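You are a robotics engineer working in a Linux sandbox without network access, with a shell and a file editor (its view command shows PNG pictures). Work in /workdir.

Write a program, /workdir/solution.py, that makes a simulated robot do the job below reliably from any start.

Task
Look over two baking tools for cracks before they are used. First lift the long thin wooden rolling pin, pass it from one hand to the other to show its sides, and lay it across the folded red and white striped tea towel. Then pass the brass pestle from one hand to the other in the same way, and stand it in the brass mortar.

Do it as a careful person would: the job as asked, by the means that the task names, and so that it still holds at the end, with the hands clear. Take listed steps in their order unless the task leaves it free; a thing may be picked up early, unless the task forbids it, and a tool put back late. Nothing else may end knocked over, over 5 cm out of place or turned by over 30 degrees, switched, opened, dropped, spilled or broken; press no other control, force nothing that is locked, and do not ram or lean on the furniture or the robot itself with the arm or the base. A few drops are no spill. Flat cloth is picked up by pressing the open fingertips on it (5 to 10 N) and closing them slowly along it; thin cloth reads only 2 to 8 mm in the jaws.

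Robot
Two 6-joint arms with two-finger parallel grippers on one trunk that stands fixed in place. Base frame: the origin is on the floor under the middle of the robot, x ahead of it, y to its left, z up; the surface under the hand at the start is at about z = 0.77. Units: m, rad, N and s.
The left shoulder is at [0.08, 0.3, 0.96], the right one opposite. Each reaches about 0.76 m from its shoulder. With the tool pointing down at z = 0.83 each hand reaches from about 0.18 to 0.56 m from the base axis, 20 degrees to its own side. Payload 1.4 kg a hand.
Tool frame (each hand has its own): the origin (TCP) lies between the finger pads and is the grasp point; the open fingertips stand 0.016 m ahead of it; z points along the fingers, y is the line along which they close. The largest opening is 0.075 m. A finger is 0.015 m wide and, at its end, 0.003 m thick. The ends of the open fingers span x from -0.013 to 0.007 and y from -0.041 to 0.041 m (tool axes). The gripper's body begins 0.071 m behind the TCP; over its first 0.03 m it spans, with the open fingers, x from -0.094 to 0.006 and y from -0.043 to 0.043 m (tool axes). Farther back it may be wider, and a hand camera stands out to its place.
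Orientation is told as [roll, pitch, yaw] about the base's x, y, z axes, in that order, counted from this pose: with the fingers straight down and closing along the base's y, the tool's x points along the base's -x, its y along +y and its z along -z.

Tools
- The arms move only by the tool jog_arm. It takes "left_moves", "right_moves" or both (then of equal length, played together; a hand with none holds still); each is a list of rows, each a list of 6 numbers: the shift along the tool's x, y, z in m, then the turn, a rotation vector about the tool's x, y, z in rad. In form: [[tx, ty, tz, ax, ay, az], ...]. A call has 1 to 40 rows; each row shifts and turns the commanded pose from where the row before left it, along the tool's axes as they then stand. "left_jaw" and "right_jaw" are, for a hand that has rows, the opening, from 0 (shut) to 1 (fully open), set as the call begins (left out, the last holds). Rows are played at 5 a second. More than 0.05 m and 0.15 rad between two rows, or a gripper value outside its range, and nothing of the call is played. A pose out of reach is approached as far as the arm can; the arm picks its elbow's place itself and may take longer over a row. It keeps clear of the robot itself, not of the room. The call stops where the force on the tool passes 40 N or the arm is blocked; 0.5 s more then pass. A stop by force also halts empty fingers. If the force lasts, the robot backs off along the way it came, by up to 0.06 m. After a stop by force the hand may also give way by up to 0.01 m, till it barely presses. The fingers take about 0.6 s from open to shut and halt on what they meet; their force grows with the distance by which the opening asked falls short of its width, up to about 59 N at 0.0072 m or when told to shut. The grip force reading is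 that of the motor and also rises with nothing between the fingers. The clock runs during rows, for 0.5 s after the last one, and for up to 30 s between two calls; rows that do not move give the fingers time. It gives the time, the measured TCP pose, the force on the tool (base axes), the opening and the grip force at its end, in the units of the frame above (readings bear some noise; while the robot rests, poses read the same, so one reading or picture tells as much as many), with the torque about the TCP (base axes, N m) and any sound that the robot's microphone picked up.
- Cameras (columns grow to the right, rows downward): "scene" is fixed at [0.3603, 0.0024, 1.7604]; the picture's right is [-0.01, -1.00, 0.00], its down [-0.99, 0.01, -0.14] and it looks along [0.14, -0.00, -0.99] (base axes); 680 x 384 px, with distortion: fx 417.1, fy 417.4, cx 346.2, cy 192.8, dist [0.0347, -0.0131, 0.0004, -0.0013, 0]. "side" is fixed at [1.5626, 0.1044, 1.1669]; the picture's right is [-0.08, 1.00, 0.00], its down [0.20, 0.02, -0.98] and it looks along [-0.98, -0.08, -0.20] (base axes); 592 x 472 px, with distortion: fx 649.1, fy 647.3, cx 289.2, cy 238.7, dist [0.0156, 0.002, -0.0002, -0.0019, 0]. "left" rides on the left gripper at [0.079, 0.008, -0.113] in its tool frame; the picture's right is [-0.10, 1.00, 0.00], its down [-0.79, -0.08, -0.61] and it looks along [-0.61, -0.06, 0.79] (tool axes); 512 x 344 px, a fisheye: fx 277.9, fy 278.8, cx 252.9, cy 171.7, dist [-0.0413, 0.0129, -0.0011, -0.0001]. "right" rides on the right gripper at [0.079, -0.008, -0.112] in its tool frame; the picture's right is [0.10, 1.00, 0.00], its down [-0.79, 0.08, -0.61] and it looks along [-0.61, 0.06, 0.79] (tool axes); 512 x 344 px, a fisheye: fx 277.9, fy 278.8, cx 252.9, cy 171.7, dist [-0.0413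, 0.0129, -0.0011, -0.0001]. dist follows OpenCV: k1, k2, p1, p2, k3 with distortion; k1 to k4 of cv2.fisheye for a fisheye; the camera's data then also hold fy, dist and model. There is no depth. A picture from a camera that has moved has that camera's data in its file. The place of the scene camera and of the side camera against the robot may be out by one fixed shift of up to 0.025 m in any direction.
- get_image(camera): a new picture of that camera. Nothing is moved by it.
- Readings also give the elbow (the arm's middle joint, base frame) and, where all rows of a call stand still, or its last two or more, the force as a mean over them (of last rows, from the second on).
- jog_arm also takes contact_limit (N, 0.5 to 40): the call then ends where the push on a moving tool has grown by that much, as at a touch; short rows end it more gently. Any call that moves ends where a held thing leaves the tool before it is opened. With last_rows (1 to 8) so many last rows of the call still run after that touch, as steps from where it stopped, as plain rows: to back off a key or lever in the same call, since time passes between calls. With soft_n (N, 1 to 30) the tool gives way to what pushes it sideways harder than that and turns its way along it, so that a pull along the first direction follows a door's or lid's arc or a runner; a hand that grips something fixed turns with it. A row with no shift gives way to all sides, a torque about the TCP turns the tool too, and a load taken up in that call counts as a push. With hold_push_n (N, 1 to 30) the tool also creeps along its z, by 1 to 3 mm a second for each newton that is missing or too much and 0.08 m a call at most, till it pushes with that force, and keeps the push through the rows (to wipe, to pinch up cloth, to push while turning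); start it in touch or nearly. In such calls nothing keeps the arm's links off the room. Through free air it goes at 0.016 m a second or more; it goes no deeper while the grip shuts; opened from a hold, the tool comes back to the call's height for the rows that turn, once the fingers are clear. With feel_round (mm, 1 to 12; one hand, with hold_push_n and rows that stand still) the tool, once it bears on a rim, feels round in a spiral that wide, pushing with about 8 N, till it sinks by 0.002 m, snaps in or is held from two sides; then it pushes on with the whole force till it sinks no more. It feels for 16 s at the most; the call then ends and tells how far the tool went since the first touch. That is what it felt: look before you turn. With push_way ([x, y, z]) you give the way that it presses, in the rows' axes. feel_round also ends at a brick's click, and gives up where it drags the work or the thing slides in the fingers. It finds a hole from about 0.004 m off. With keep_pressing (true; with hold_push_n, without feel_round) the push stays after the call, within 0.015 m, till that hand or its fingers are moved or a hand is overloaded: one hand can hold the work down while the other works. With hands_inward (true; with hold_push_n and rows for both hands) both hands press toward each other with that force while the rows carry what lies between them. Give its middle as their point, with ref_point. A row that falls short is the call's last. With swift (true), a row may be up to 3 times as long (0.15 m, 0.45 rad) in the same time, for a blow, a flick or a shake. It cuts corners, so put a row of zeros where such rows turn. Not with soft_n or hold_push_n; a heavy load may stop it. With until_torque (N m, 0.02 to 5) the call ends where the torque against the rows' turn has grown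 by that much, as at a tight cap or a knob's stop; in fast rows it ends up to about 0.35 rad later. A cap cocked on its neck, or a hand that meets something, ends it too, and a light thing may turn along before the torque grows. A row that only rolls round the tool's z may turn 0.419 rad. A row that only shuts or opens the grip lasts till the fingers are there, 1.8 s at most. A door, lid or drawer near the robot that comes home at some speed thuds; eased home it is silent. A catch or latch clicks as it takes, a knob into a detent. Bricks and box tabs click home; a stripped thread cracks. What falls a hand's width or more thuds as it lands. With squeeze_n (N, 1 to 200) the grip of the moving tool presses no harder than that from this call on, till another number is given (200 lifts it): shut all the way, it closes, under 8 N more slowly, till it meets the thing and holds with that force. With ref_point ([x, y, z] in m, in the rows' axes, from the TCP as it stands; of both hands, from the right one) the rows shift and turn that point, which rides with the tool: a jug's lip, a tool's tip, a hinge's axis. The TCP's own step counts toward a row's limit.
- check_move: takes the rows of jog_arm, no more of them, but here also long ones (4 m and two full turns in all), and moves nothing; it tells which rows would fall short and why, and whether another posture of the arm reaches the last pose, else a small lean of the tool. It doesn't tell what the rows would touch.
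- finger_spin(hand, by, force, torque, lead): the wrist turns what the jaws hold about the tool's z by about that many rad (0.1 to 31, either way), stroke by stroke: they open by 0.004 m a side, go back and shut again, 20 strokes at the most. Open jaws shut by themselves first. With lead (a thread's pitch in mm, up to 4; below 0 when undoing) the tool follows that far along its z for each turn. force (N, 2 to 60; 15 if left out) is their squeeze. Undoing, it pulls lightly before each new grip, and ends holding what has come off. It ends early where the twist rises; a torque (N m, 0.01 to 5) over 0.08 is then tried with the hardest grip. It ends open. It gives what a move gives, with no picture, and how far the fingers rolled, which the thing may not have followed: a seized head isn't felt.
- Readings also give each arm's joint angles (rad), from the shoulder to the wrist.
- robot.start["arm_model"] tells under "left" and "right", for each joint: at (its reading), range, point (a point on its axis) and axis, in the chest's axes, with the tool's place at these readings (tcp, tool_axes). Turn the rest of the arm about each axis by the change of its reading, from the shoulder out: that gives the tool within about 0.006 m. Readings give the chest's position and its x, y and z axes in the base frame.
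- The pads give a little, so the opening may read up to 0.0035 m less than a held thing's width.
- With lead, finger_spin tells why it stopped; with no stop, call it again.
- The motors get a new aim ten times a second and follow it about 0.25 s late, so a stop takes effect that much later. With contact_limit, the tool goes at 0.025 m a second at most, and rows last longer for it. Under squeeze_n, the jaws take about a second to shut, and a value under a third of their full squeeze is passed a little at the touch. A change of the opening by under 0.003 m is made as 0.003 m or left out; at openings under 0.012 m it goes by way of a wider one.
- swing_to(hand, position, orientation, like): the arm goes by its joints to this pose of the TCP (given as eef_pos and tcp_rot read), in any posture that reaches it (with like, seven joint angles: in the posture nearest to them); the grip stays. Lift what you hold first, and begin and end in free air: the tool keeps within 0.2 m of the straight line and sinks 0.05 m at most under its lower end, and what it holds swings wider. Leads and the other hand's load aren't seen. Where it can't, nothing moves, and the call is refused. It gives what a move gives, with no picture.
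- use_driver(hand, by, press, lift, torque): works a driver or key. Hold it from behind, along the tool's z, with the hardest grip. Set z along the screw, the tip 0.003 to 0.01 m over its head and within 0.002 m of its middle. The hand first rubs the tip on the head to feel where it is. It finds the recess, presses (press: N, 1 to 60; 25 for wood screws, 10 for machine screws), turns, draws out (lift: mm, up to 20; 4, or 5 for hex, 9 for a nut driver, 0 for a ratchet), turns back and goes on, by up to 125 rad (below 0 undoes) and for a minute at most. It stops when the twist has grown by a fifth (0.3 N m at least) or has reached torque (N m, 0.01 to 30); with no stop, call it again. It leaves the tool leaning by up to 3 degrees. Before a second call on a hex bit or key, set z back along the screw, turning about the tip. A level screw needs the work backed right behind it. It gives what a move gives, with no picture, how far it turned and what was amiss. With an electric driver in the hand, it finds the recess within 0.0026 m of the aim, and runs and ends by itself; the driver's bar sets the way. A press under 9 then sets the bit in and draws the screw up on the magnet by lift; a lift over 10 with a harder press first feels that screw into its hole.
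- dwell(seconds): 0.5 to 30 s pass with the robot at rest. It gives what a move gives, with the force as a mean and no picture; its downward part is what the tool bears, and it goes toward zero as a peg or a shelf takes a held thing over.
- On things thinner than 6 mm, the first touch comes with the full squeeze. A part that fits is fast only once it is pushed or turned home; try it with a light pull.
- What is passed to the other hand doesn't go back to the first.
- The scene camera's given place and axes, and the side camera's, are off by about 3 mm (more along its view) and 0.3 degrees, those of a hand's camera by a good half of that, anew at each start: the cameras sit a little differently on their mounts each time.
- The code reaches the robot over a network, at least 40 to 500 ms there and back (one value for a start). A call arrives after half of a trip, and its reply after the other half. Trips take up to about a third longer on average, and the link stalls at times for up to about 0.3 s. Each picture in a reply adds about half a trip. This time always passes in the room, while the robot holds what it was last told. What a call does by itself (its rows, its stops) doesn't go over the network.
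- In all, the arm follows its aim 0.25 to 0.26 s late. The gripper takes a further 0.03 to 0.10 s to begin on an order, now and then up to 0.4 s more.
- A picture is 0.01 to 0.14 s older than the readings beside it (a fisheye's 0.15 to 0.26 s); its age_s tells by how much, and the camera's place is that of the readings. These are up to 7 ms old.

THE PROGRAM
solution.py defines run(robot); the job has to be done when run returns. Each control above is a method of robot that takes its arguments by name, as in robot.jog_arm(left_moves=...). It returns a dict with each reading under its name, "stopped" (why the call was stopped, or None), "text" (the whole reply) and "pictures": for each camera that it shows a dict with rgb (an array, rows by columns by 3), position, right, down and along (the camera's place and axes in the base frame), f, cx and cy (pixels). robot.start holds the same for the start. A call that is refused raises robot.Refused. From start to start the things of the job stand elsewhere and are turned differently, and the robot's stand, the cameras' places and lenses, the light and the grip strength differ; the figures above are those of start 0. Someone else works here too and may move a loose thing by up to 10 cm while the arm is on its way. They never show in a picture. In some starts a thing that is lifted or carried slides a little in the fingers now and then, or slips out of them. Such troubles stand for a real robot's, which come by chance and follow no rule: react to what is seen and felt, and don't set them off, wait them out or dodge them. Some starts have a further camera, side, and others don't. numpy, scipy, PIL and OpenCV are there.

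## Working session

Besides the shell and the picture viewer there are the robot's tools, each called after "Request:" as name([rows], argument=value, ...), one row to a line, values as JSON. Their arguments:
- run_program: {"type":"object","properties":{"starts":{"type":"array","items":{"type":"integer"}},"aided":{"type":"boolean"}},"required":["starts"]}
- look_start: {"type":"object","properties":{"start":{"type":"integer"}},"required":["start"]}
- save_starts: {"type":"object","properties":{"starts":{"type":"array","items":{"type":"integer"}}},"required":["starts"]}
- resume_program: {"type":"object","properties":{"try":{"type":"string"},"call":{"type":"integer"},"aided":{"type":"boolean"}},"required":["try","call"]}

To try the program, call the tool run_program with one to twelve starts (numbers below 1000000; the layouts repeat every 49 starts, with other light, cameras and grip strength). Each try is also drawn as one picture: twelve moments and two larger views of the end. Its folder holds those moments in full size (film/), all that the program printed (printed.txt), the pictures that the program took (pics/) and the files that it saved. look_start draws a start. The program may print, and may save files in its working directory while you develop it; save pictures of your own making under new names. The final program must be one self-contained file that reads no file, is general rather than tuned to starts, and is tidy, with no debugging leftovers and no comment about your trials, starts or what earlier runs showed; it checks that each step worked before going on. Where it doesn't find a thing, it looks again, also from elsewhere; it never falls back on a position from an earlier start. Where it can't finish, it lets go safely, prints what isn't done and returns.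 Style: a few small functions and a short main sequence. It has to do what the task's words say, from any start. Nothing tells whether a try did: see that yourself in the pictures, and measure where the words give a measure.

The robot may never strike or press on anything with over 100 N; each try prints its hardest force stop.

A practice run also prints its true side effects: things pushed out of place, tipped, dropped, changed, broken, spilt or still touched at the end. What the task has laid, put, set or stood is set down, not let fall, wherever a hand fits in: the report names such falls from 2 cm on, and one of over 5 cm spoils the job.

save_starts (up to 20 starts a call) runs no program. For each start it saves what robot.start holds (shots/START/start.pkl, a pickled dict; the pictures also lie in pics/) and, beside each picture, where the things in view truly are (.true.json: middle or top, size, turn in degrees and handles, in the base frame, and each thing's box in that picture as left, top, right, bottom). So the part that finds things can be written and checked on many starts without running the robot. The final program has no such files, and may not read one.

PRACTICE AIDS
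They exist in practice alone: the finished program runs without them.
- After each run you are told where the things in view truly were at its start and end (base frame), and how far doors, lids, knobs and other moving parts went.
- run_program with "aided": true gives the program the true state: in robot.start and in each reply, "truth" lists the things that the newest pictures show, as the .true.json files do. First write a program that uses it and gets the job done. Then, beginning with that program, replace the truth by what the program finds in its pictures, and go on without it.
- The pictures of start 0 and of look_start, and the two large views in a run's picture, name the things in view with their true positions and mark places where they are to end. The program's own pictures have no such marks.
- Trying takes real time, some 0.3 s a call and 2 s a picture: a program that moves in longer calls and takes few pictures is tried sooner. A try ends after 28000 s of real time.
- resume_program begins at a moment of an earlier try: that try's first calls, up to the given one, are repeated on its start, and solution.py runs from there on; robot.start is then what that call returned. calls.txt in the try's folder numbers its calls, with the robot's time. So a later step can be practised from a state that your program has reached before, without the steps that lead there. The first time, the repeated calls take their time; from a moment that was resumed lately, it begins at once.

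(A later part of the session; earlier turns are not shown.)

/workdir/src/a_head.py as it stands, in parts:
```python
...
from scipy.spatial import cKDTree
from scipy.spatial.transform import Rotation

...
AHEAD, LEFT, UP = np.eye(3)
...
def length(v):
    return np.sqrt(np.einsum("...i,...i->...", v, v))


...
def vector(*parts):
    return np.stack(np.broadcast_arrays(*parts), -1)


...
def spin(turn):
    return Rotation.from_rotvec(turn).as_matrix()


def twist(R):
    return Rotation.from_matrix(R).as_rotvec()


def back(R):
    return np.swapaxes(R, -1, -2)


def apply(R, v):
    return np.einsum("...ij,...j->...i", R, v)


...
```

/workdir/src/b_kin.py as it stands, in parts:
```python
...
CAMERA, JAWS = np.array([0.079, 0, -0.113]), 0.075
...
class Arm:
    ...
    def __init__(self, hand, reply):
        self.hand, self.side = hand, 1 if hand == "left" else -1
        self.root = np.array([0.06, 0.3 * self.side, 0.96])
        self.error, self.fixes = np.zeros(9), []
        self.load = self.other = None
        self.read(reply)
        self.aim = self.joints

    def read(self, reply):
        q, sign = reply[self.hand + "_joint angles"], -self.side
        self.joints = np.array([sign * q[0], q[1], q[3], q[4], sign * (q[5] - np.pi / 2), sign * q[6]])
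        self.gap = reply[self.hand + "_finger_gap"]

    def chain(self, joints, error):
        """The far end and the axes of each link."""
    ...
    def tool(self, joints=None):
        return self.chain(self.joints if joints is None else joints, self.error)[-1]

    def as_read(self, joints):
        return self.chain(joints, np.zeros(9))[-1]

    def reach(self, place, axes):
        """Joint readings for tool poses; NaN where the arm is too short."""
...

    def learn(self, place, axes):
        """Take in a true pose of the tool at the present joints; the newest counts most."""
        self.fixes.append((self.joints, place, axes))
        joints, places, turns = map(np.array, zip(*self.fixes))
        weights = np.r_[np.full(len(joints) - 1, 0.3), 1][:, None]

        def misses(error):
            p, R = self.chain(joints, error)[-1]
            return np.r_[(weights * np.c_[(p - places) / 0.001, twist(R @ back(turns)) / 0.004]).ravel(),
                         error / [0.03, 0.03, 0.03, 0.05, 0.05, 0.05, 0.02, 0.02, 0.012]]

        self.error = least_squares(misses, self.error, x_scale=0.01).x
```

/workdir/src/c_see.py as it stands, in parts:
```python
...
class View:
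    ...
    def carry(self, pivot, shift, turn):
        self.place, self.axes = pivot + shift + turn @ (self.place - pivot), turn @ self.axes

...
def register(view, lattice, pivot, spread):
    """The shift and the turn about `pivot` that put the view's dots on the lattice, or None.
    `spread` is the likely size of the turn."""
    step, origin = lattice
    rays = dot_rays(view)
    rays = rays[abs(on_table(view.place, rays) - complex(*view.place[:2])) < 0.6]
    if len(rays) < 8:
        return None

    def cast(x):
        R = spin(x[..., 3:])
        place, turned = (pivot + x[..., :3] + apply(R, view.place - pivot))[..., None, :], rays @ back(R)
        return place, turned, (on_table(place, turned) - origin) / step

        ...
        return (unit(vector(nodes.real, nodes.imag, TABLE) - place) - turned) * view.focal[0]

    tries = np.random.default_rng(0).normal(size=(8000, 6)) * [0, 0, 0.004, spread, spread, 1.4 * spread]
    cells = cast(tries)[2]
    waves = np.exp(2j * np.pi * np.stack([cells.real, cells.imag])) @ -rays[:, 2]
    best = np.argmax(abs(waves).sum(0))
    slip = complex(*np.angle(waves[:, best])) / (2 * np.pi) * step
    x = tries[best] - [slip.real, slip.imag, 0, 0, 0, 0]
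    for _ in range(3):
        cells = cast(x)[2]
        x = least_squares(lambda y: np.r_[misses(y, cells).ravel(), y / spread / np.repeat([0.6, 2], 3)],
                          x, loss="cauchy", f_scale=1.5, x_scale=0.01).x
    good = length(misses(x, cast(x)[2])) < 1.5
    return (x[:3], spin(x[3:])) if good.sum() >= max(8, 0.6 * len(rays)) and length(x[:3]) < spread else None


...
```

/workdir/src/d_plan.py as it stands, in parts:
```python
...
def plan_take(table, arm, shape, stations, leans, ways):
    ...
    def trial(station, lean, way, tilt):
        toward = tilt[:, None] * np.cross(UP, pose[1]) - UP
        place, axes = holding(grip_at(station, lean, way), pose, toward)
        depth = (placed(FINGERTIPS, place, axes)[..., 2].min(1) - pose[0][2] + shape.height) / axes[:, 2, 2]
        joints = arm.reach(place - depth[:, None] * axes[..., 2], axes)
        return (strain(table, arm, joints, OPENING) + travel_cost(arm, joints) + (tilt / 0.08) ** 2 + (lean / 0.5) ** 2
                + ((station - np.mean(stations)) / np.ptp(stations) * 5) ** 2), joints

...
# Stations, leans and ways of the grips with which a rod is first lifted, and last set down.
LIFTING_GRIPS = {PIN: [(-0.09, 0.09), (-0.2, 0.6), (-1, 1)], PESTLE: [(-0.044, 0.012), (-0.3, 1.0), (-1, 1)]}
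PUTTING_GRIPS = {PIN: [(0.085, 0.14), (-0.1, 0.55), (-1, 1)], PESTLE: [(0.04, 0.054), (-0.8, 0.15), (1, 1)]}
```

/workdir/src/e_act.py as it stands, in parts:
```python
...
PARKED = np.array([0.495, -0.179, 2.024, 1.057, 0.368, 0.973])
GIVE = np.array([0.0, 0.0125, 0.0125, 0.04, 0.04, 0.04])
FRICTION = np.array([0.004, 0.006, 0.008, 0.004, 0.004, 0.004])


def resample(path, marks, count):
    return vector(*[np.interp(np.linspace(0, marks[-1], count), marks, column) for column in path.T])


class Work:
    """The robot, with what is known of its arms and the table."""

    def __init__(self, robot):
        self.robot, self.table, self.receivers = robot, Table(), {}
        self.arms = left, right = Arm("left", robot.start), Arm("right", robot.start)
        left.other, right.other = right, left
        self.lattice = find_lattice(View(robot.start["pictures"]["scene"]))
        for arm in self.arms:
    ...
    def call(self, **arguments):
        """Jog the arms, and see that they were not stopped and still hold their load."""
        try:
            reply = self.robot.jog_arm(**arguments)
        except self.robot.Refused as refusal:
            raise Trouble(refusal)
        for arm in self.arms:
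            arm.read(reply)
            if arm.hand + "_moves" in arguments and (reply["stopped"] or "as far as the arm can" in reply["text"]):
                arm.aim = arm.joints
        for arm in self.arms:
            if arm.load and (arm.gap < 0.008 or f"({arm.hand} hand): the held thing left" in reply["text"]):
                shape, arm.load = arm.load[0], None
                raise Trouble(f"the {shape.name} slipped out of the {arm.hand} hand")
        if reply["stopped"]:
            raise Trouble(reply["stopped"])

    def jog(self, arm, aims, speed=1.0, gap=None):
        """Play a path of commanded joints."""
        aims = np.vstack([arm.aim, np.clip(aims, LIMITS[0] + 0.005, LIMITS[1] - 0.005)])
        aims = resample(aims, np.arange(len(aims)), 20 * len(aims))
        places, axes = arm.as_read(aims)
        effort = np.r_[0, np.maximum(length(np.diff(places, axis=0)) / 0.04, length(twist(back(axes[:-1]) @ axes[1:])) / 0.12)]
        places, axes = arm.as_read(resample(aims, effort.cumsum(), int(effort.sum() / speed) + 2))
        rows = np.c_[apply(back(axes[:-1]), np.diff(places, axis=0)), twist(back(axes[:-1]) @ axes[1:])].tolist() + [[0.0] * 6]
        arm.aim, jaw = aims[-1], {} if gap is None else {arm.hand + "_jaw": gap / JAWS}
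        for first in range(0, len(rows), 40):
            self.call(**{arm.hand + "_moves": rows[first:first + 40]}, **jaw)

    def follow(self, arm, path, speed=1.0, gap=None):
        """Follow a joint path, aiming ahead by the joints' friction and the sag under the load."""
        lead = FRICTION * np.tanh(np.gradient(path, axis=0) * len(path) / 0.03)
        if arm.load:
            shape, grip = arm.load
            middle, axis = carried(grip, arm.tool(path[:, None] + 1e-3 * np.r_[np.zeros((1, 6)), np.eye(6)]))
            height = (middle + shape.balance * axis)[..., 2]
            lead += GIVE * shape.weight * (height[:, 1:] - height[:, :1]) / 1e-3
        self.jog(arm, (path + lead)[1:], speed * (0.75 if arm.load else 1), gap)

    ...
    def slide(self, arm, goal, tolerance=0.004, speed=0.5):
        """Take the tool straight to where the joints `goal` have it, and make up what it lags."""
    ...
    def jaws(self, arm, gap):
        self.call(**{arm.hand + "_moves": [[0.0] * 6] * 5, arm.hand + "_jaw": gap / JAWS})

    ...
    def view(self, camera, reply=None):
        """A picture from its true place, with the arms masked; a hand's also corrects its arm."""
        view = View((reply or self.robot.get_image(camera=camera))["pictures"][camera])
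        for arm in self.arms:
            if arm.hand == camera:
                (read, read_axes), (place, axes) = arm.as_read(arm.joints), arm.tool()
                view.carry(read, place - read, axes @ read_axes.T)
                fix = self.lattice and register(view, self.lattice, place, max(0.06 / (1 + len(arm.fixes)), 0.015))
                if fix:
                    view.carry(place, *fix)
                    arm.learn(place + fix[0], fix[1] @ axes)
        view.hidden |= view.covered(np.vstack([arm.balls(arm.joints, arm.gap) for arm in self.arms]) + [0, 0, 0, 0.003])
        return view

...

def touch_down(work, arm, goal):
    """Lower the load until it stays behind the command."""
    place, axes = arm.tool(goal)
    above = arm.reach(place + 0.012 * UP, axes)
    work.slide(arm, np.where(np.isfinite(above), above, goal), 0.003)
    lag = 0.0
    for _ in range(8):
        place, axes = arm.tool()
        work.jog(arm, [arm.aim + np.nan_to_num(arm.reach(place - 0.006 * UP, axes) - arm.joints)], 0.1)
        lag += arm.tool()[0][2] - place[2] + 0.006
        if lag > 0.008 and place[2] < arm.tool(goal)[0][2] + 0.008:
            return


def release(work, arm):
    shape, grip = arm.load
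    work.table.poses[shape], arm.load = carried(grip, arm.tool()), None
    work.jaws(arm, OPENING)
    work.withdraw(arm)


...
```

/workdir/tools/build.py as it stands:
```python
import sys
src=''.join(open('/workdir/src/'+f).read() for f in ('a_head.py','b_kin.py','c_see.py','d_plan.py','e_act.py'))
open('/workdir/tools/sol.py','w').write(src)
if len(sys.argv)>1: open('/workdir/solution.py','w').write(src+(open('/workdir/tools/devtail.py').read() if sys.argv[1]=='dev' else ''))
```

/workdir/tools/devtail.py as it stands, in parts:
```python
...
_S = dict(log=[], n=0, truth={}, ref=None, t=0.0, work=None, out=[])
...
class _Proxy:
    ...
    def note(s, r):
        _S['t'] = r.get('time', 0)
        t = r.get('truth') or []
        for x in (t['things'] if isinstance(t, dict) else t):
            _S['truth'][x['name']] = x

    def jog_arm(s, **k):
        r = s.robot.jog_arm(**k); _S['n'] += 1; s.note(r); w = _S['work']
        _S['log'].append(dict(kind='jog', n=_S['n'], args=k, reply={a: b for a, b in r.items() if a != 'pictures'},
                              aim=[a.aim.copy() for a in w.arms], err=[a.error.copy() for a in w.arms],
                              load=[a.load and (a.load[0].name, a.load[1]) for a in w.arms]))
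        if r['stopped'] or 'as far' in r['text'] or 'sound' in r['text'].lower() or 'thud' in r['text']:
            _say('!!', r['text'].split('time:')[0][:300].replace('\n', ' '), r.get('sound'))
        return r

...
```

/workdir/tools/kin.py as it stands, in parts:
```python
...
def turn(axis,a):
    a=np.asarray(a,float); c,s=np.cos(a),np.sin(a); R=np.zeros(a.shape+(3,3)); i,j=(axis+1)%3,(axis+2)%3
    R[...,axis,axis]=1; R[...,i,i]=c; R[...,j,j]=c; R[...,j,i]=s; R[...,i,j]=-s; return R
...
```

```bash
cd /workdir && python - <<'EOF'
def sub(p,a,b,n=1):
    s=open(p).read(); assert a in s,(p,a); open(p,'w').write(s.replace(a,b) if n==0 else s.replace(a,b,n))
sub('src/a_head.py','import Rotation','import Rotation, Slerp')
sub('src/b_kin.py','self.aim = self.joints','self.aim = self.as_read(self.joints)')
sub('src/b_kin.py','''    def learn(self, place, axes):
        """Take in a true pose of the tool at the present joints; the newest counts most."""
        self.fixes.append((self.joints, place, axes))
        joints, places, turns = map(np.array, zip(*self.fixes))
        weights = np.r_[np.full(len(joints) - 1, 0.3), 1][:, None]

        def misses(error):
            p, R = self.chain(joints, error)[-1]
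            return np.r_[(weights * np.c_[(p - places) / 0.001, twist(R @ back(turns)) / 0.004]).ravel(),
''','''    def learn(self, place, axes, covariance):
        """Take in a true pose of the tool at the present joints; the newest counts most."""
        self.fixes.append((self.joints, place, axes, covariance))
        joints, places, turns, covariances = map(np.array, zip(*self.fixes))
        doubt = np.r_[np.full(len(joints) - 1, 3.0), 1][:, None, None] * np.diag(np.repeat([0.001, 0.004], 3))
        weights = np.linalg.inv(np.linalg.cholesky(covariances + doubt ** 2))

        def misses(error):
            p, R = self.chain(joints, error)[-1]
            return np.r_[apply(weights, np.c_[p - places, twist(R @ back(turns))]).ravel(),
''')
sub('src/c_see.py','''    """The shift and the turn about `pivot` that put the view's dots on the lattice, or None.
    `spread` is the likely size of the turn."""''','''    """The shift and the turn about `pivot` that put the view's dots on the lattice, with their
    covariance, or None. `spread` is the likely size of the turn."""''')
sub('src/c_see.py','''        x = least_squares(lambda y: np.r_[misses(y, cells).ravel(), y / spread / np.repeat([0.6, 2], 3)],
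                          x, loss="cauchy", f_scale=1.5, x_scale=0.01).x
    good = length(misses(x, cast(x)[2])) < 1.5
    return (x[:3], spin(x[3:])) if good.sum() >= max(8, 0.6 * len(rays)) and length(x[:3]) < spread else None
''','''        result = least_squares(lambda y: np.r_[misses(y, cells).ravel(), y / spread / np.repeat([0.6, 2], 3)],
                               x, loss="cauchy", f_scale=1.5, x_scale=0.01)
        x = result.x
    if (length(misses(x, cast(x)[2])) < 1.5).sum() < max(8, 0.6 * len(rays)) or length(x[:3]) > spread:
        return None
    return x[:3], spin(x[3:]), np.linalg.inv(result.jac.T @ result.jac)
''')
p='src/e_act.py'
sub(p,'''                    view.carry(place, *fix)
                    arm.learn(place + fix[0], fix[1] @ axes)
''','''                    shift, turn, covariance = fix
                    view.carry(place, shift, turn)
                    arm.learn(place + shift, turn @ axes, covariance)
''')
s=open(p).read()
a=s.index('def resample'); b=s.index('class Work'); s=s[:a]+s[b:]
a=s.index('    def jog('); b=s.index('    def follow')
s=s[:a]+'''    def jog(self, arm, places, axes, speed=1.0, gap=None):
        """Command the tool through these poses, given as the robot reads them."""
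        places, axes = np.vstack([arm.aim[0], places]), np.vstack([[arm.aim[1]], axes])
        steps = np.maximum(length(np.diff(places, axis=0)) / 0.04, length(twist(back(axes[:-1]) @ axes[1:])) / 0.12)
        marks = np.r_[0, np.cumsum(steps + 1e-6)] / speed
        times = np.linspace(0, marks[-1], int(marks[-1]) + 2)
        places = vector(*[np.interp(times, marks, column) for column in places.T])
        axes = Slerp(marks, Rotation.from_matrix(axes))(times).as_matrix()
        rows = np.c_[apply(back(axes[:-1]), np.diff(places, axis=0)), twist(back(axes[:-1]) @ axes[1:])].tolist() + [STILL]
        arm.aim, jaw = (places[-1], axes[-1]), {} if gap is None else {arm.hand + "_jaw": gap / JAWS}
        for first in range(0, len(rows), 40):
            self.call(**{arm.hand + "_moves": rows[first:first + 40]}, **jaw)

'''+s[b:]
open(p,'w').write(s)
sub(p,'arm.aim = arm.joints','arm.aim = arm.as_read(arm.joints)')
sub(p,'self.jog(arm, (path + lead)[1:], speed','self.jog(arm, *arm.as_read(path + lead), speed')
sub(p,'''        for _ in range(3):
            place, axes = arm.tool()
            if length(place - end) < tolerance and length(twist(axes @ finish.T)) < 6 * tolerance:
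                break
            self.jog(arm, [arm.aim + goal - arm.joints], speed)
''','''        for _ in range(3):
            (place, axes), (end, finish) = arm.as_read(arm.joints), arm.as_read(goal)
            if length(place - end) < tolerance and length(twist(finish @ axes.T)) < 6 * tolerance:
                break
            self.jog(arm, [arm.aim[0] + end - place], [finish @ axes.T @ arm.aim[1]], speed)
''')
sub(p,'[[0.0] * 6] * 5','[STILL] * 5')
sub(p,'''GIVE = np.array([0.0, 0.0125, 0.0125, 0.04, 0.04, 0.04])
FRICTION = np.array([0.004, 0.006, 0.008, 0.004, 0.004, 0.004])
''','''GIVE = np.array([0.0, 0.0125, 0.0125, 0.07, 0.07, 0.07])
FRICTION = np.array([0.004, 0.01, 0.012, 0.006, 0.005, 0.004])
STILL = [0.0] * 6
''')
s=open(p).read()
a=s.index('def touch_down'); b=s.index('def release')
s=s[:a]+'''def touch_down(work, arm, goal):
    """Stop just above the goal, then let the arm slacken so that the support takes the weight."""
    place, axes = arm.tool(goal)
    above = arm.reach(place + 0.005 * UP, axes)
    work.slide(arm, np.where(np.isfinite(above), above, goal), 0.003)
    height = arm.tool()[0][2] - place[2]
    place, axes = arm.as_read(arm.joints)
    work.jog(arm, [place - (height + 0.007) * UP], [axes], 0.1)


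'''+s[b:]
open(p,'w').write(s)
sub('src/d_plan.py','PESTLE: [(0.04, 0.054), (-0.8, 0.15), (1, 1)]','PESTLE: [(0.028, 0.042), (-0.25, 0.15), (1, 1)]')
sub('tools/devtail.py','aim=[a.aim.copy() for a in w.arms]','aim=[a.aim for a in w.arms]')
sub('tools/devtail.py',"_S['t'] = r.get('time', 0)","_S['t'] = r.get('time', _S['t'])")
EOF
python tools/build.py dev; export OMP_NUM_THREADS=1; time (python tools/t_plan.py 0 4 6 7 15 17 > /tmp/a.txt 2>&1 & python tools/t_plan.py 21 26 27 34 37 43 > /tmp/b.txt 2>&1; wait); cat /tmp/a.txt /tmp/b.txt | grep pes
```

```text
 0 pes take 6/inf goal 2/2 l | st-21 ln42 w1 r29 sl0.25 | st35 ln-6 w1 r39 sl0.88 | meet [ 0.51 -0.06  0.9 ] [ 0.4  -0.91  0.08] gap32 sl0.40,0.72 | put[-0.   -0.    0.06][0. 0. 1.] 2s
 4 pes take 5/5 goal 2/2 l | st-17 ln15 w1 r43 sl0.95 | st35 ln-5 w1 r37 sl0.84 | meet [0.48 0.01 0.9 ] [0.95 0.07 0.3 ] gap13 sl1.05,0.32 | put[-0.   -0.    0.06][0. 0. 1.] 4s
 6 pes take 7/inf goal 3/6 l | st-23 ln44 w1 r24 sl0.24 | st36 ln3 w1 r15 sl0.19 | meet [0.63 0.03 0.9 ] [ 0.54 -0.83  0.16] gap32 sl0.64,0.68 | put[-0.01 -0.    0.06][-0. -0.  1.] 3s
 7 pes take 4/23 goal 1/2 l | st-17 ln15 w1 r45 sl1.11 | st35 ln-5 w1 r32 sl0.59 | meet [ 0.41 -0.08  0.9 ] [ 0.92 -0.16  0.35] gap13 sl1.06,0.50 | put[-0.   -0.    0.06][0. 0. 1.] 3s
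15 pes take 7/inf goal 5/2 l | st-24 ln44 w1 r23 sl0.23 | st35 ln-4 w1 r27 sl0.32 | meet [ 0.59 -0.1   0.9 ] [ 0.57 -0.82  0.09] gap37 sl0.54,0.84 | put[0.   0.   0.06][0. 0. 1.] 2s
17 pes take 4/10 goal 2/2 l | st-17 ln16 w1 r48 sl0.75 | st35 ln-6 w1 r39 sl0.86 | meet [ 0.53 -0.12  0.9 ] [ 0.85 -0.33  0.41] gap14 sl0.60,0.59 | put[-0.   -0.    0.06][0. 0. 1.] 3s
21 pes take 4/inf goal 2/3 l | st-17 ln15 w1 r57 sl0.87 | st36 ln2 w1 r24 sl0.20 | meet [0.52 0.03 0.9 ] [ 0.92 -0.35  0.15] gap13 sl0.53,0.94 | put[-0.   -0.    0.06][-0. -0.  1.] 4s
26 pes take 4/inf goal 2/2 l | st-17 ln16 w1 r50 sl0.78 | st35 ln-5 w1 r35 sl0.48 | meet [0.5  0.01 0.9 ] [ 0.91 -0.39  0.08] gap14 sl0.66,0.76 | put[0.   0.   0.06][0. 0. 1.] 3s
27 pes take 14/inf goal 2/2 l | st-36 ln48 w1 r16 sl0.19 | st35 ln-9 w1 r29 sl0.92 | meet [ 0.53 -0.11  0.9 ] [ 0.58 -0.81 -0.05] gap50 sl0.63,0.88 | put[-0.   -0.    0.06][0. 0. 1.] 2s
34 pes take 14/inf goal 2/2 l | st-38 ln48 w1 r14 sl0.18 | st35 ln-7 w1 r42 sl0.29 | meet [ 0.65 -0.    0.91] [ 0.54 -0.83  0.15] gap51 sl0.60,0.70 | put[ 0.   -0.    0.06][0. 0. 1.] 4s
37 pes take 13/inf goal 2/2 l | st-37 ln48 w1 r16 sl0.19 | st35 ln-7 w1 r41 sl0.71 | meet [ 0.51 -0.2   0.9 ] [ 0.58 -0.82 -0.03] gap50 sl0.58,0.99 | put[0.   0.   0.06][0. 0. 1.] 3s
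43 pes take 4/9 goal 2/2 l | st-18 ln16 w1 r46 sl0.86 | st35 ln-5 w1 r37 sl0.59 | meet [ 0.57 -0.08  0.9 ] [ 0.9  -0.16  0.4 ] gap14 sl1.04,0.42 | put[-0.   -0.    0.06][0. 0. 1.] 4s
real	0m44.181s
user	1m11.464s
sys	0m9.791s
```

```bash
cd /workdir && python - <<'EOF'
def sub(p,a,b,n=1):
    s=open(p).read(); assert a in s,(p,a); open(p,'w').write(s.replace(a,b) if n==0 else s.replace(a,b,n))
sub('src/d_plan.py','(tilt / 0.08) ** 2 + (lean / 0.5) ** 2','(tilt / 0.08) ** 2 + ((lean - np.mean(leans)) / 0.4) ** 2')
sub('src/d_plan.py','PESTLE: [(-0.044, 0.012), (-0.3, 1.0), (-1, 1)]','PESTLE: [(-0.048, 0.006), (-0.2, 1.1), (-1, 1)]')
EOF
python tools/build.py dev
```

```text
(no output)
```

Request:
run_program(starts=[34,21,7,4,1,6], aided=true)

```text
start 34: the program ran to its end; ended at 129 s after 74 calls; force stops 0; side effects: oklava is still touched; picture: runs/010_start34/film.png
truly, at the start (base frame, m): thin rolling pin middle [0.566, 0.068, 0.781], turned -142.0 degrees; folded tea towel middle [0.459, -0.349, 0.778], turned -17.0 degrees; brass pestle middle [0.7, -0.007, 0.784], turned 45.0 degrees; brass mortar middle [0.639, -0.115, 0.808], turned 115.0 degrees; side stand middle [4.015, 1.498, 0.36], turned -45.0 degrees; paste bowl middle [0.566, -0.566, 0.795], turned 45.0 degrees; sponge middle [0.269, -0.622, 0.786]; bean pot middle [0.721, -0.467, 0.8], turned 45.0 degrees; red pepper middle [0.403, -0.677, 0.789], turned 50.0 degrees; red pepper middle [0.437, -0.711, 0.789], turned 47.0 degrees; red pepper middle [0.349, -0.731, 0.789], turned 44.0 degrees; small steel bowl middle [0.82, -0.368, 0.79], turned 45.0 degrees; enamel tray middle [0.41, -0.738, 0.78], turned 45.0 degrees
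truly, at the end (base frame, m): thin rolling pin middle [0.494, -0.176, 0.911], turned -131.0 degrees; folded tea towel middle [0.459, -0.349, 0.778], turned -17.0 degrees; brass pestle middle [0.7, -0.007, 0.784], turned 45.0 degrees; brass mortar middle [0.639, -0.115, 0.808], turned 115.0 degrees; side stand middle [4.015, 1.498, 0.36], turned -45.0 degrees; paste bowl middle [0.566, -0.566, 0.795], turned 45.0 degrees; bean pot middle [0.721, -0.467, 0.8], turned 45.0 degrees; sponge middle [0.269, -0.622, 0.786]; small steel bowl middle [0.82, -0.368, 0.79], turned 45.0 degrees; garlic clove middle [0.842, -0.146, 0.777], turned 125.0 degrees; red pepper middle [0.403, -0.677, 0.789], turned 50.0 degrees
[26] Trouble: the place is out of the right hand's reach
[30] Trouble: the place is out of the right hand's reach
[34] Trouble: the place is out of the right hand's reach
[38] Trouble: the place is out of the right hand's reach
[42] Trouble: the place is out of the right hand's reach
[46] Trouble: the place is out of the right hand's reach
[50] Trouble: the place is out of the right hand's reach
[54] Trouble: the place is out of the right hand's reach
[58] Trouble: the place is out of the right hand's reach
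[62] Trouble: the place is out of the right hand's reach
[66] Trouble: the place is out of the right hand's reach
[70] Trouble: the place is out of the right hand's reach
[70] Trouble: the place is out of the right hand's reach
[74] Not done: the rolling pin has not been passed over and put in its place.
[74] Not done: the pestle has not been passed over and put in its place.
calls 74 time 127.1 cpu 55

start 21: the program ran to its end; ended at 611 s after 314 calls; force stops 1, the hardest at 40 N; side effects: none; picture: runs/010_start21/film.png
truly, at the start (base frame, m): thin rolling pin middle [0.458, 0.1, 0.781], turned 90.0 degrees; folded tea towel middle [0.625, -0.157, 0.778], turned 16.0 degrees; brass pestle middle [0.551, 0.24, 0.784], turned 90.0 degrees; brass mortar middle [0.712, 0.124, 0.808], turned 32.0 degrees; tea glass middle [0.69, 0.45, 0.813], turned 90.0 degrees; sponge middle [0.68, -0.5, 0.786]; garlic clove middle [0.748, 0.311, 0.777], turned -150.0 degrees; tea glass middle [0.67, 0.54, 0.813], turned 90.0 degrees; garlic clove middle [0.748, 0.276, 0.777], turned -170.0 degrees; garlic clove middle [0.749, 0.242, 0.777], turned 170.0 degrees
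truly, at the end (base frame, m): thin rolling pin middle [0.438, -0.087, 0.781], turned -77.0 degrees; folded tea towel middle [0.625, -0.157, 0.778], turned 16.0 degrees; brass pestle middle [0.551, 0.24, 0.784], turned 90.0 degrees; brass mortar middle [0.712, 0.124, 0.808], turned 32.0 degrees; side stand middle [1.83, 3.648, 0.36], turned 0.0 degrees; tea glass middle [0.69, 0.45, 0.813], turned 90.0 degrees; tea glass middle [0.67, 0.54, 0.813], turned 90.0 degrees; sponge middle [0.68, -0.5, 0.786]
[227] Trouble: stopped in row 6 (right hand): the force on the tool passed its limit at 40 N (the readings are from after the stop); the commanded pose is now the measured one
[314] Not done: the rolling pin has not been passed over and put in its place.
[314] Not done: the pestle has not been passed over and put in its place.
calls 314 time 610.5 cpu 160

start 7: the program ran to its end; ended at 161 s after 77 calls; force stops 0; side effects: oklava is still touched; picture: runs/010_start7/film.png
truly, at the start (base frame, m): thin rolling pin middle [0.399, 0.144, 0.781], turned 0.0 degrees; folded tea towel middle [0.543, -0.176, 0.778], turned 23.0 degrees; brass pestle middle [0.45, 0.24, 0.784], turned 90.0 degrees; brass mortar middle [0.577, 0.22, 0.808], turned 90.0 degrees; tea glass middle [0.59, 0.45, 0.813], turned 90.0 degrees; garlic clove middle [0.648, 0.311, 0.777], turned -150.0 degrees; garlic clove middle [0.648, 0.276, 0.777], turned -170.0 degrees; garlic clove middle [0.649, 0.242, 0.777], turned 170.0 degrees; sponge middle [0.58, -0.5, 0.786]; tea glass middle [0.57, 0.54, 0.813], turned 90.0 degrees; red pepper middle [0.714, -0.444, 0.789], turned 95.0 degrees; paste bowl middle [0.75, -0.25, 0.795], turned 90.0 degrees; juice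 jug middle [0.751, 0.401, 0.815], turned 150.0 degrees; red pepper middle [0.714, -0.52, 0.789], turned 89.0 degrees; red pepper middle [0.762, -0.444, 0.789], turned 92.0 degrees; tea saucer middle [0.57, 0.66, 0.778], turned 124.0 degrees
truly, at the end (base frame, m): thin rolling pin middle [0.51, -0.185, 0.852], turned -154.0 degrees; folded tea towel middle [0.543, -0.176, 0.778], turned 23.0 degrees; brass pestle middle [0.45, 0.24, 0.784], turned 90.0 degrees; brass mortar middle [0.577, 0.22, 0.808], turned 90.0 degrees; side stand middle [1.73, 3.648, 0.36], turned 0.0 degrees; sponge middle [0.58, -0.5, 0.786]; tea glass middle [0.59, 0.45, 0.813], turned 90.0 degrees; tea glass middle [0.57, 0.54, 0.813], turned 90.0 degrees; paste bowl middle [0.75, -0.25, 0.795], turned 90.0 degrees; red pepper middle [0.714, -0.444, 0.789], turned 95.0 degrees; garlic clove middle [0.648, 0.311, 0.777], turned -150.0 degrees; red pepper middle [0.762, -0.444, 0.789], turned 92.0 degrees; garlic clove middle [0.648, 0.276, 0.777], turned -170.0 degrees; bean pot middle [0.79, -0.07, 0.8], turned 90.0 degrees; tea saucer middle [0.57, 0.66, 0.778], turned 124.0 degrees; red pepper middle [0.714, -0.52, 0.789], turned 89.0 degrees
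[29] Trouble: the place is out of the right hand's reach
[33] Trouble: the place is out of the right hand's reach
[37] Trouble: the place is out of the right hand's reach
[41] Trouble: the place is out of the right hand's reach
[45] Trouble: the place is out of the right hand's reach
[49] Trouble: the place is out of the right hand's reach
[53] Trouble: the place is out of the right hand's reach
[57] Trouble: the place is out of the right hand's reach
[61] Trouble: the place is out of the right hand's reach
[65] Trouble: the place is out of the right hand's reach
[69] Trouble: the place is out of the right hand's reach
[73] Trouble: the place is out of the right hand's reach
[73] Trouble: the place is out of the right hand's reach
[77] Not done: the rolling pin has not been passed over and put in its place.
[77] Not done: the pestle has not been passed over and put in its place.
calls 77 time 158.2 cpu 63

start 4: the program ran to its end; ended at 546 s after 284 calls; force stops 4, the hardest at 40 N; side effects: none; picture: runs/010_start4/film.png
truly, at the start (base frame, m): thin rolling pin middle [0.48, 0.039, 0.781], turned -133.0 degrees; folded tea towel middle [0.66, -0.07, 0.778], turned -173.0 degrees; brass pestle middle [0.432, 0.135, 0.784], turned 135.0 degrees; brass mortar middle [0.536, 0.21, 0.808], turned 135.0 degrees; side stand middle [-1.073, 3.449, 0.36], turned 45.0 degrees; tea glass middle [0.382, 0.382, 0.813], turned 135.0 degrees; garlic clove middle [0.521, 0.324, 0.777], turned -105.0 degrees; tea glass middle [0.304, 0.431, 0.813], turned 135.0 degrees; garlic clove middle [0.546, 0.3, 0.777], turned -125.0 degrees; garlic clove middle [0.571, 0.276, 0.777], turned -145.0 degrees; juice jug middle [0.53, 0.461, 0.815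], turned -165.0 degrees; pomegranate half middle [0.438, 0.566, 0.792], turned 135.0 degrees; tea saucer middle [0.219, 0.516, 0.778], turned 169.0 degrees; ground coffee pot middle [0.693, 0.382, 0.795], turned -45.0 degrees; pomegranate half middle [0.368, 0.615, 0.792], turned 135.0 degrees; pomegranate half middle [0.509, 0.622, 0.792], turned 135.0 degrees
truly, at the end (base frame, m): thin rolling pin middle [0.468, -0.072, 0.781], turned -142.0 degrees; folded tea towel middle [0.66, -0.07, 0.778], turned -173.0 degrees; brass pestle middle [0.432, 0.135, 0.784], turned 135.0 degrees; brass mortar middle [0.536, 0.211, 0.808], turned 135.0 degrees; side stand middle [-1.073, 3.449, 0.36], turned 45.0 degrees; tea glass middle [0.304, 0.431, 0.813], turned 135.0 degrees; tea glass middle [0.382, 0.382, 0.813], turned 135.0 degrees; tea saucer middle [0.219, 0.516, 0.778], turned 169.0 degrees; pomegranate half middle [0.438, 0.566, 0.792], turned 135.0 degrees; pomegranate half middle [0.368, 0.615, 0.792], turned 135.0 degrees; juice jug middle [0.53, 0.461, 0.815], turned -165.0 degrees; garlic clove middle [0.521, 0.324, 0.777], turned -105.0 degrees; coffee cup middle [0.118, 0.591, 0.796], turned -165.0 degrees; garlic clove middle [0.546, 0.3, 0.777], turned -125.0 degrees; walnut middle [0.247, 0.686, 0.785], turned -150.0 degrees; pomegranate half middle [0.435, 0.668, 0.792], turned 135.0 degrees
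[53] Trouble: stopped in row 6 (right hand): the force on the tool passed its limit at 40 N (the readings are from after the stop); the commanded pose is now the measured one
[121] Trouble: stopped in row 6 (right hand): the force on the tool passed its limit at 40 N (the readings are from after the stop); the commanded pose is now the measured one
[211] Trouble: stopped in row 6 (right hand): the force on the tool passed its limit at 40 N (the readings are from after the stop); the commanded pose is now the measured one
[275] Trouble: stopped in row 6 (right hand): the force on the tool passed its limit at 40 N (the readings are from after the stop); the commanded pose is now the measured one
[284] Not done: the rolling pin has not been passed over and put in its place.
[284] Not done: the pestle has not been passed over and put in its place.
calls 284 time 546.3 cpu 144

start 1: the program ran to its end; ended at 173 s after 95 calls; force stops 0; side effects: none; picture: runs/010_start1/film.png
truly, at the start (base frame, m): thin rolling pin middle [0.5, 0.03, 0.781], turned -132.0 degrees; folded tea towel middle [0.486, -0.233, 0.778], turned -36.0 degrees; brass pestle middle [0.7, 0.063, 0.784], turned 45.0 degrees; brass mortar middle [0.746, -0.152, 0.808], turned -153.0 degrees; side stand middle [4.015, 1.568, 0.36], turned -45.0 degrees; paste bowl middle [0.566, -0.495, 0.795], turned 45.0 degrees; sponge middle [0.269, -0.552, 0.786]; red pepper middle [0.403, -0.607, 0.789], turned 50.0 degrees; bean pot middle [0.721, -0.396, 0.8], turned 45.0 degrees; red pepper middle [0.437, -0.64, 0.789], turned 47.0 degrees; red pepper middle [0.349, -0.66, 0.789], turned 44.0 degrees; enamel tray middle [0.41, -0.668, 0.78], turned 45.0 degrees; red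 pepper middle [0.47, -0.675, 0.789], turned 47.0 degrees; red pepper middle [0.385, -0.693, 0.789], turned 44.0 degrees; tea spoon middle [0.735, -0.538, 0.772], turned 45.0 degrees; small steel bowl middle [0.82, -0.297, 0.79], turned 45.0 degrees
truly, at the end (base frame, m): thin rolling pin middle [0.478, -0.228, 0.797], turned 145.0 degrees; folded tea towel middle [0.487, -0.233, 0.778], turned -35.0 degrees; brass pestle middle [0.742, -0.15, 0.865], turned -78.0 degrees; brass mortar middle [0.746, -0.152, 0.808], turned -153.0 degrees; side stand middle [4.015, 1.568, 0.36], turned -45.0 degrees; sponge middle [0.269, -0.552, 0.786]; red pepper middle [0.403, -0.607, 0.789], turned 50.0 degrees; red pepper middle [0.349, -0.66, 0.789], turned 44.0 degrees; red pepper middle [0.437, -0.64, 0.789], turned 47.0 degrees; paste bowl middle [0.566, -0.495, 0.795], turned 45.0 degrees; enamel tray middle [0.41, -0.668, 0.78], turned 45.0 degrees; red pepper middle [0.385, -0.693, 0.789], turned 44.0 degrees; red pepper middle [0.47, -0.675, 0.789], turned 47.0 degrees; red pepper middle [0.419, -0.727, 0.789], turned 39.0 degrees
calls 95 time 172.1 cpu 50

start 6: the program ran to its end; ended at 398 s after 248 calls; force stops 0; side effects: oklava is still touched; picture: runs/010_start6/film.png
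truly, at the start (base frame, m): thin rolling pin middle [0.538, -0.052, 0.781], turned 122.0 degrees; folded tea towel middle [0.467, -0.264, 0.778], turned -114.0 degrees; brass pestle middle [0.7, 0.063, 0.784], turned 45.0 degrees; brass mortar middle [0.776, -0.041, 0.808], turned 45.0 degrees; side stand middle [4.015, 1.568, 0.36], turned -45.0 degrees; paste bowl middle [0.566, -0.495, 0.795], turned 45.0 degrees; sponge middle [0.269, -0.552, 0.786]; red pepper middle [0.403, -0.607, 0.789], turned 50.0 degrees; bean pot middle [0.721, -0.396, 0.8], turned 45.0 degrees; red pepper middle [0.437, -0.64, 0.789], turned 47.0 degrees; red pepper middle [0.349, -0.66, 0.789], turned 44.0 degrees; enamel tray middle [0.41, -0.668, 0.78], turned 45.0 degrees; red pepper middle [0.47, -0.675, 0.789], turned 47.0 degrees; red pepper middle [0.385, -0.693, 0.789], turned 44.0 degrees; tea spoon middle [0.735, -0.538, 0.772], turned 45.0 degrees; small steel bowl middle [0.82, -0.297, 0.79], turned 45.0 degrees
truly, at the end (base frame, m): thin rolling pin middle [0.462, -0.25, 0.866], turned -26.0 degrees; folded tea towel middle [0.467, -0.264, 0.778], turned -114.0 degrees; brass pestle middle [0.7, 0.063, 0.784], turned 45.0 degrees; brass mortar middle [0.776, -0.041, 0.808], turned 45.0 degrees; side stand middle [4.015, 1.568, 0.36], turned -45.0 degrees; paste bowl middle [0.566, -0.495, 0.795], turned 45.0 degrees; sponge middle [0.269, -0.552, 0.786]; red pepper middle [0.403, -0.607, 0.789], turned 50.0 degrees; bean pot middle [0.721, -0.396, 0.8], turned 45.0 degrees
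[42] Trouble: the tea towel is no longer to be seen
[65] Trouble: the tea towel is no longer to be seen
[86] Trouble: the tea towel is no longer to be seen
[104] Trouble: the tea towel is not to be seen
[120] Trouble: the tea towel is not to be seen
[136] Trouble: the tea towel is not to be seen
[152] Trouble: the tea towel is not to be seen
[168] Trouble: the tea towel is not to be seen
[184] Trouble: the tea towel is not to be seen
[200] Trouble: the tea towel is not to be seen
[216] Trouble: the tea towel is not to be seen
[232] Trouble: the tea towel is not to be seen
[232] Trouble: the place is out of the right hand's reach
[248] Trouble: the tea towel is not to be seen
[248] Not done: the rolling pin has not been passed over and put in its place.
[248] Not done: the pestle has not been passed over and put in its place.
calls 248 time 398.1 cpu 105
```

```bash
cd /workdir; for s in 34 7; do echo == $s; grep -v 'register\|plan_route' runs/010_start$s/dev.txt | head -32 | cut -c1-230; done
```

```text
== 34
[  5   5.6] fit rol m0.75
[  5   5.6] find mor[ 634 -127  808] err[ 0.   0.  -0.5] tilt0 | tea[ 448 -363  778]h70 s0.0 err[-6.4 -1.4  0.5] tilt0 | rol[559  55 782]h38 s-0.1 err[-1.7 -0.9  0.5] tilt0 | pes[695 -20 784]h-52 s-0.0 err[ 0.2 -1.3 -0.3] tilt91
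[  5   5.6] plan_take left 19.7
[  5   5.6] plan_goal right 1032.5 st98 ln-5.0 w-1 off[-0.  0.  0.]
[  5   5.6] plan_take right 24.5
[  5   5.6] plan_goal left 1079.1 st132 ln31.5 w-1 off[0. 0. 0.]
[  5   5.6] plan_take left 19.7
[  8  17.2] check_place 1.6 rol[559  55 780]h39 s-0.2 err[-2.1 -0.4 -0.9] tilt0
[  8  17.2] plan_take left 19.2
[  9  20.7] slide left miss[-0.7  1.1  1.1][-0.   0.4  0.1] F[-3.6  1.1  0.6]
[ 13  26.3] slide left miss[ 2.8 -0.9  3.6][-0.2 -0.8  0. ] F[ 5.7 -2.   4.3]
[ 14  28.5] clasp left gap21.0 st68 ln21.5 w1 off[ 5.  -0.  12.6] rol[558  56 780]h39 s-0.2 err[-1.7 -0.6 -1.1] tilt1
[ 15  31.9] slide left miss[ 0.3  0.3 -2.4][0.4 0.5 0.3] F[ 1.1 -1.2 -2.9]
[ 15  31.9] plan_goal right 1032.5 st98 ln-5.0 w-1 off[-0.  0.  0.]
[ 20  42.2] fit rol m0.88
[ 20  42.2] check_grip left gap21.0 st-70 ln21.5 w-1 off[ 3.9  1.2 10. ] rol[ 492 -190  919]h-131 s-14.6 err[-0.7  0.4  1.2] tilt72
[ 21  48.0] slide right miss[-0.7 -0.  -4.4][-0.2  0.6  0. ] F[ 0.2 -0.6  0.1]
[ 22  49.8] slide right miss[-1.4 -1.3 -0.6][-0.1  0.4 -0. ] F[0.3 0.3 2.6]
[ 23  52.1] clasp right gap21.0 st100 ln-5.5 w-1 off[ 0.2 -0.  -1.7] rol[ 491 -189  919]h-131 s-14.6 err[-0.5  0.1  1.2] tilt72
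[ 25  56.5] slide left miss[-0.5  0.5 -6.1][ 0.6  0.5 -0.3] F[ 3.  -3.2 -3.4]
[ 26  61.3] plan_goal right 1031.4 st100 ln-5.5 w-1 off[ 0.2 -0.  -1.7]
[ 26  61.3] Trouble: the place is out of the right hand's reach
[ 30  63.4] find mor[ 634 -128  808] err[ 0.3 -0.6  0.4] tilt0 | tea[ 450 -360  778]h70 s0.0 err[-3.9  1.1  0.5] tilt0 | pes[695 -20 783]h-52 s0.0 err[-0.1 -1.  -1. ] tilt91
[ 30  63.4] plan_goal right 1031.0 st100 ln-5.5 w-1 off[ 0.2 -0.  -1.7]
[ 30  63.4] Trouble: the place is out of the right hand's reach
[ 34  69.4] find mor[ 634 -128  808] err[ 0.1 -0.7  0.4] tilt0 | tea[ 450 -360  778]h70 s0.0 err[-3.9  1.1  0.5] tilt0 | pes[695 -20 783]h-52 s0.0 err[-0.4 -0.7 -1. ] tilt91
[ 34  69.4] plan_goal right 1031.0 st100 ln-5.5 w-1 off[ 0.2 -0.  -1.7]
[ 34  69.4] Trouble: the place is out of the right hand's reach
[ 38  74.7] find mor[ 634 -128  808] err[ 0.2 -0.6  0.4] tilt0 | tea[ 450 -360  778]h70 s0.0 err[-3.9  1.1  0.5] tilt0 | pes[694 -20 783]h-52 s0.0 err[-0.4 -0.7 -1.1] tilt91
[ 38  74.7] plan_goal right 1031.0 st100 ln-5.5 w-1 off[ 0.2 -0.  -1.7]
[ 38  74.7] Trouble: the place is out of the right hand's reach
[ 42  80.4] find mor[ 634 -128  808] err[ 0.3 -0.5  0.4] tilt0 | tea[ 450 -360  778]h70 s0.0 err[-3.9  1.1  0.5] tilt0 | pes[695 -20 783]h-52 s0.0 err[-0.1 -1.1 -1. ] tilt91
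== 7
[  5   5.6] find mor[564 208 808] err[0.  0.  0.1] tilt0 | tea[ 515 -188  778]h25 s0.0 err[-14.6   0.6   0.5] tilt0 | rol[383 132 781]h0 s0.3 err[-2.7  0.5 -0.5] tilt0 | pes[440 227 784]h-7 s-0.1 err[ 3.8 -0.6  0.1] tilt91
[  5   5.6] plan_take left 4.2
[  5   5.6] plan_goal right 14.3 st115 ln16.3 w-1 off[0. 0. 0.]
[  5   5.6] plan_take right 4.7
[  5   5.6] plan_goal left 16.6 st124 ln19.2 w-1 off[0. 0. 0.]
[  5   5.6] plan_take left 4.2
[  8  18.1] check_place 0.8 rol[383 132 780]h0 s0.3 err[-2.7  0.5 -1.2] tilt0
[  8  18.1] plan_take left 3.7
[  9  22.5] slide left miss[-0.2 -1.   1.3][-0.2 -0.1  0. ] F[-0.3  0.   0.2]
[ 11  26.1] slide left miss[-2.1  0.8  0.9][0.1 0.4 0.1] F[-4.9  1.6  3.7]
[ 12  28.3] clasp left gap20.9 st-1 ln17.6 w1 off[2.5 0.  7.9] rol[383 132 780]h0 s0.3 err[-2.7 -0.8 -1.2] tilt0
[ 13  32.0] slide left miss[1.6 0.1 1. ][ 0.1 -0.   0.3] F[-4.   0.7 -1.8]
[ 13  32.0] plan_goal right 14.3 st115 ln16.3 w-1 off[0. 0. 0.]
[ 18  43.2] fit rol m0.88
[ 18  43.2] check_grip left gap20.9 st-5 ln18.2 w1 off[ 1.6 -0.7  4.9] rol[ 420 -196  886]h-141 s-9.8 err[ 4.6  4.1 -0.3] tilt62
[ 19  49.3] slide right miss[-2.9  0.8 -3.1][0.  0.5 0.1] F[ 3.9 -2.2 -1.7]
[ 20  51.4] slide right miss[-0.8  0.6 -1.6][0.1 0.4 0.1] F[ 2.2 -0.7  1.7]
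[ 21  53.6] clasp right gap21.2 st116 ln16.1 w-1 off[-0.5  0.  -1.8] rol[ 420 -196  885]h-141 s-9.8 err[ 5.4  4.3 -0.4] tilt61
[ 23  58.5] slide left miss[-0.4  1.1 -5.2][0.2 0.5 0.4] F[ 1.4 -3.  -1.9]
[ 24  63.5] plan_goal right 14.3 st116 ln16.1 w-1 off[-0.5  0.  -1.8]
[ 24  63.5] plan_goal right 14.3 st116 ln16.1 w-1 off[-0.5  0.  -1.8]
[ 29  71.7] fit rol m0.61
[ 29  71.7] check_grip right gap21.2 st118 ln24.1 w-1 off[ -7.1   7.8 -17.4] rol[ 499 -176  889]h-149 s7.9 err[ 4.2 22.1 37.3] tilt83
[ 29  71.7] find tea[ 523 -180  778]h25 s0.0 err[-7.1  8.1  0.5] tilt0
[ 29  71.7] check_place 10.6 tea[ 523 -180  778]h25 s0.0 err[-7.1  8.1  0.5] tilt0
[ 29  71.7] plan_goal right 1020.8 st118 ln24.1 w-1 off[ -7.1   7.8 -17.4]
[ 29  71.7] Trouble: the place is out of the right hand's reach
[ 33  80.8] find mor[564 208 808] err[ 0.2  0.  -0.4] tilt0 | tea[ 523 -185  778]h20 s0.0 err[-7.1  3.1  0.5] tilt0 | pes[440 227 784]h-7 s-0.2 err[ 3.7 -0.6 -0.1] tilt91
[ 33  80.8] plan_goal right 1020.8 st118 ln24.1 w-1 off[ -7.1   7.8 -17.4]
[ 33  80.8] Trouble: the place is out of the right hand's reach
[ 37  88.3] find mor[564 208 808] err[ 0.2  0.  -0.4] tilt0 | tea[ 523 -185  778]h20 s0.0 err[-7.1  3.1  0.5] tilt0 | pes[440 227 784]h-7 s-0.2 err[ 3.6 -0.6 -0. ] tilt91
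[ 37  88.3] plan_goal right 1020.8 st118 ln24.1 w-1 off[ -7.1   7.8 -17.4]
```

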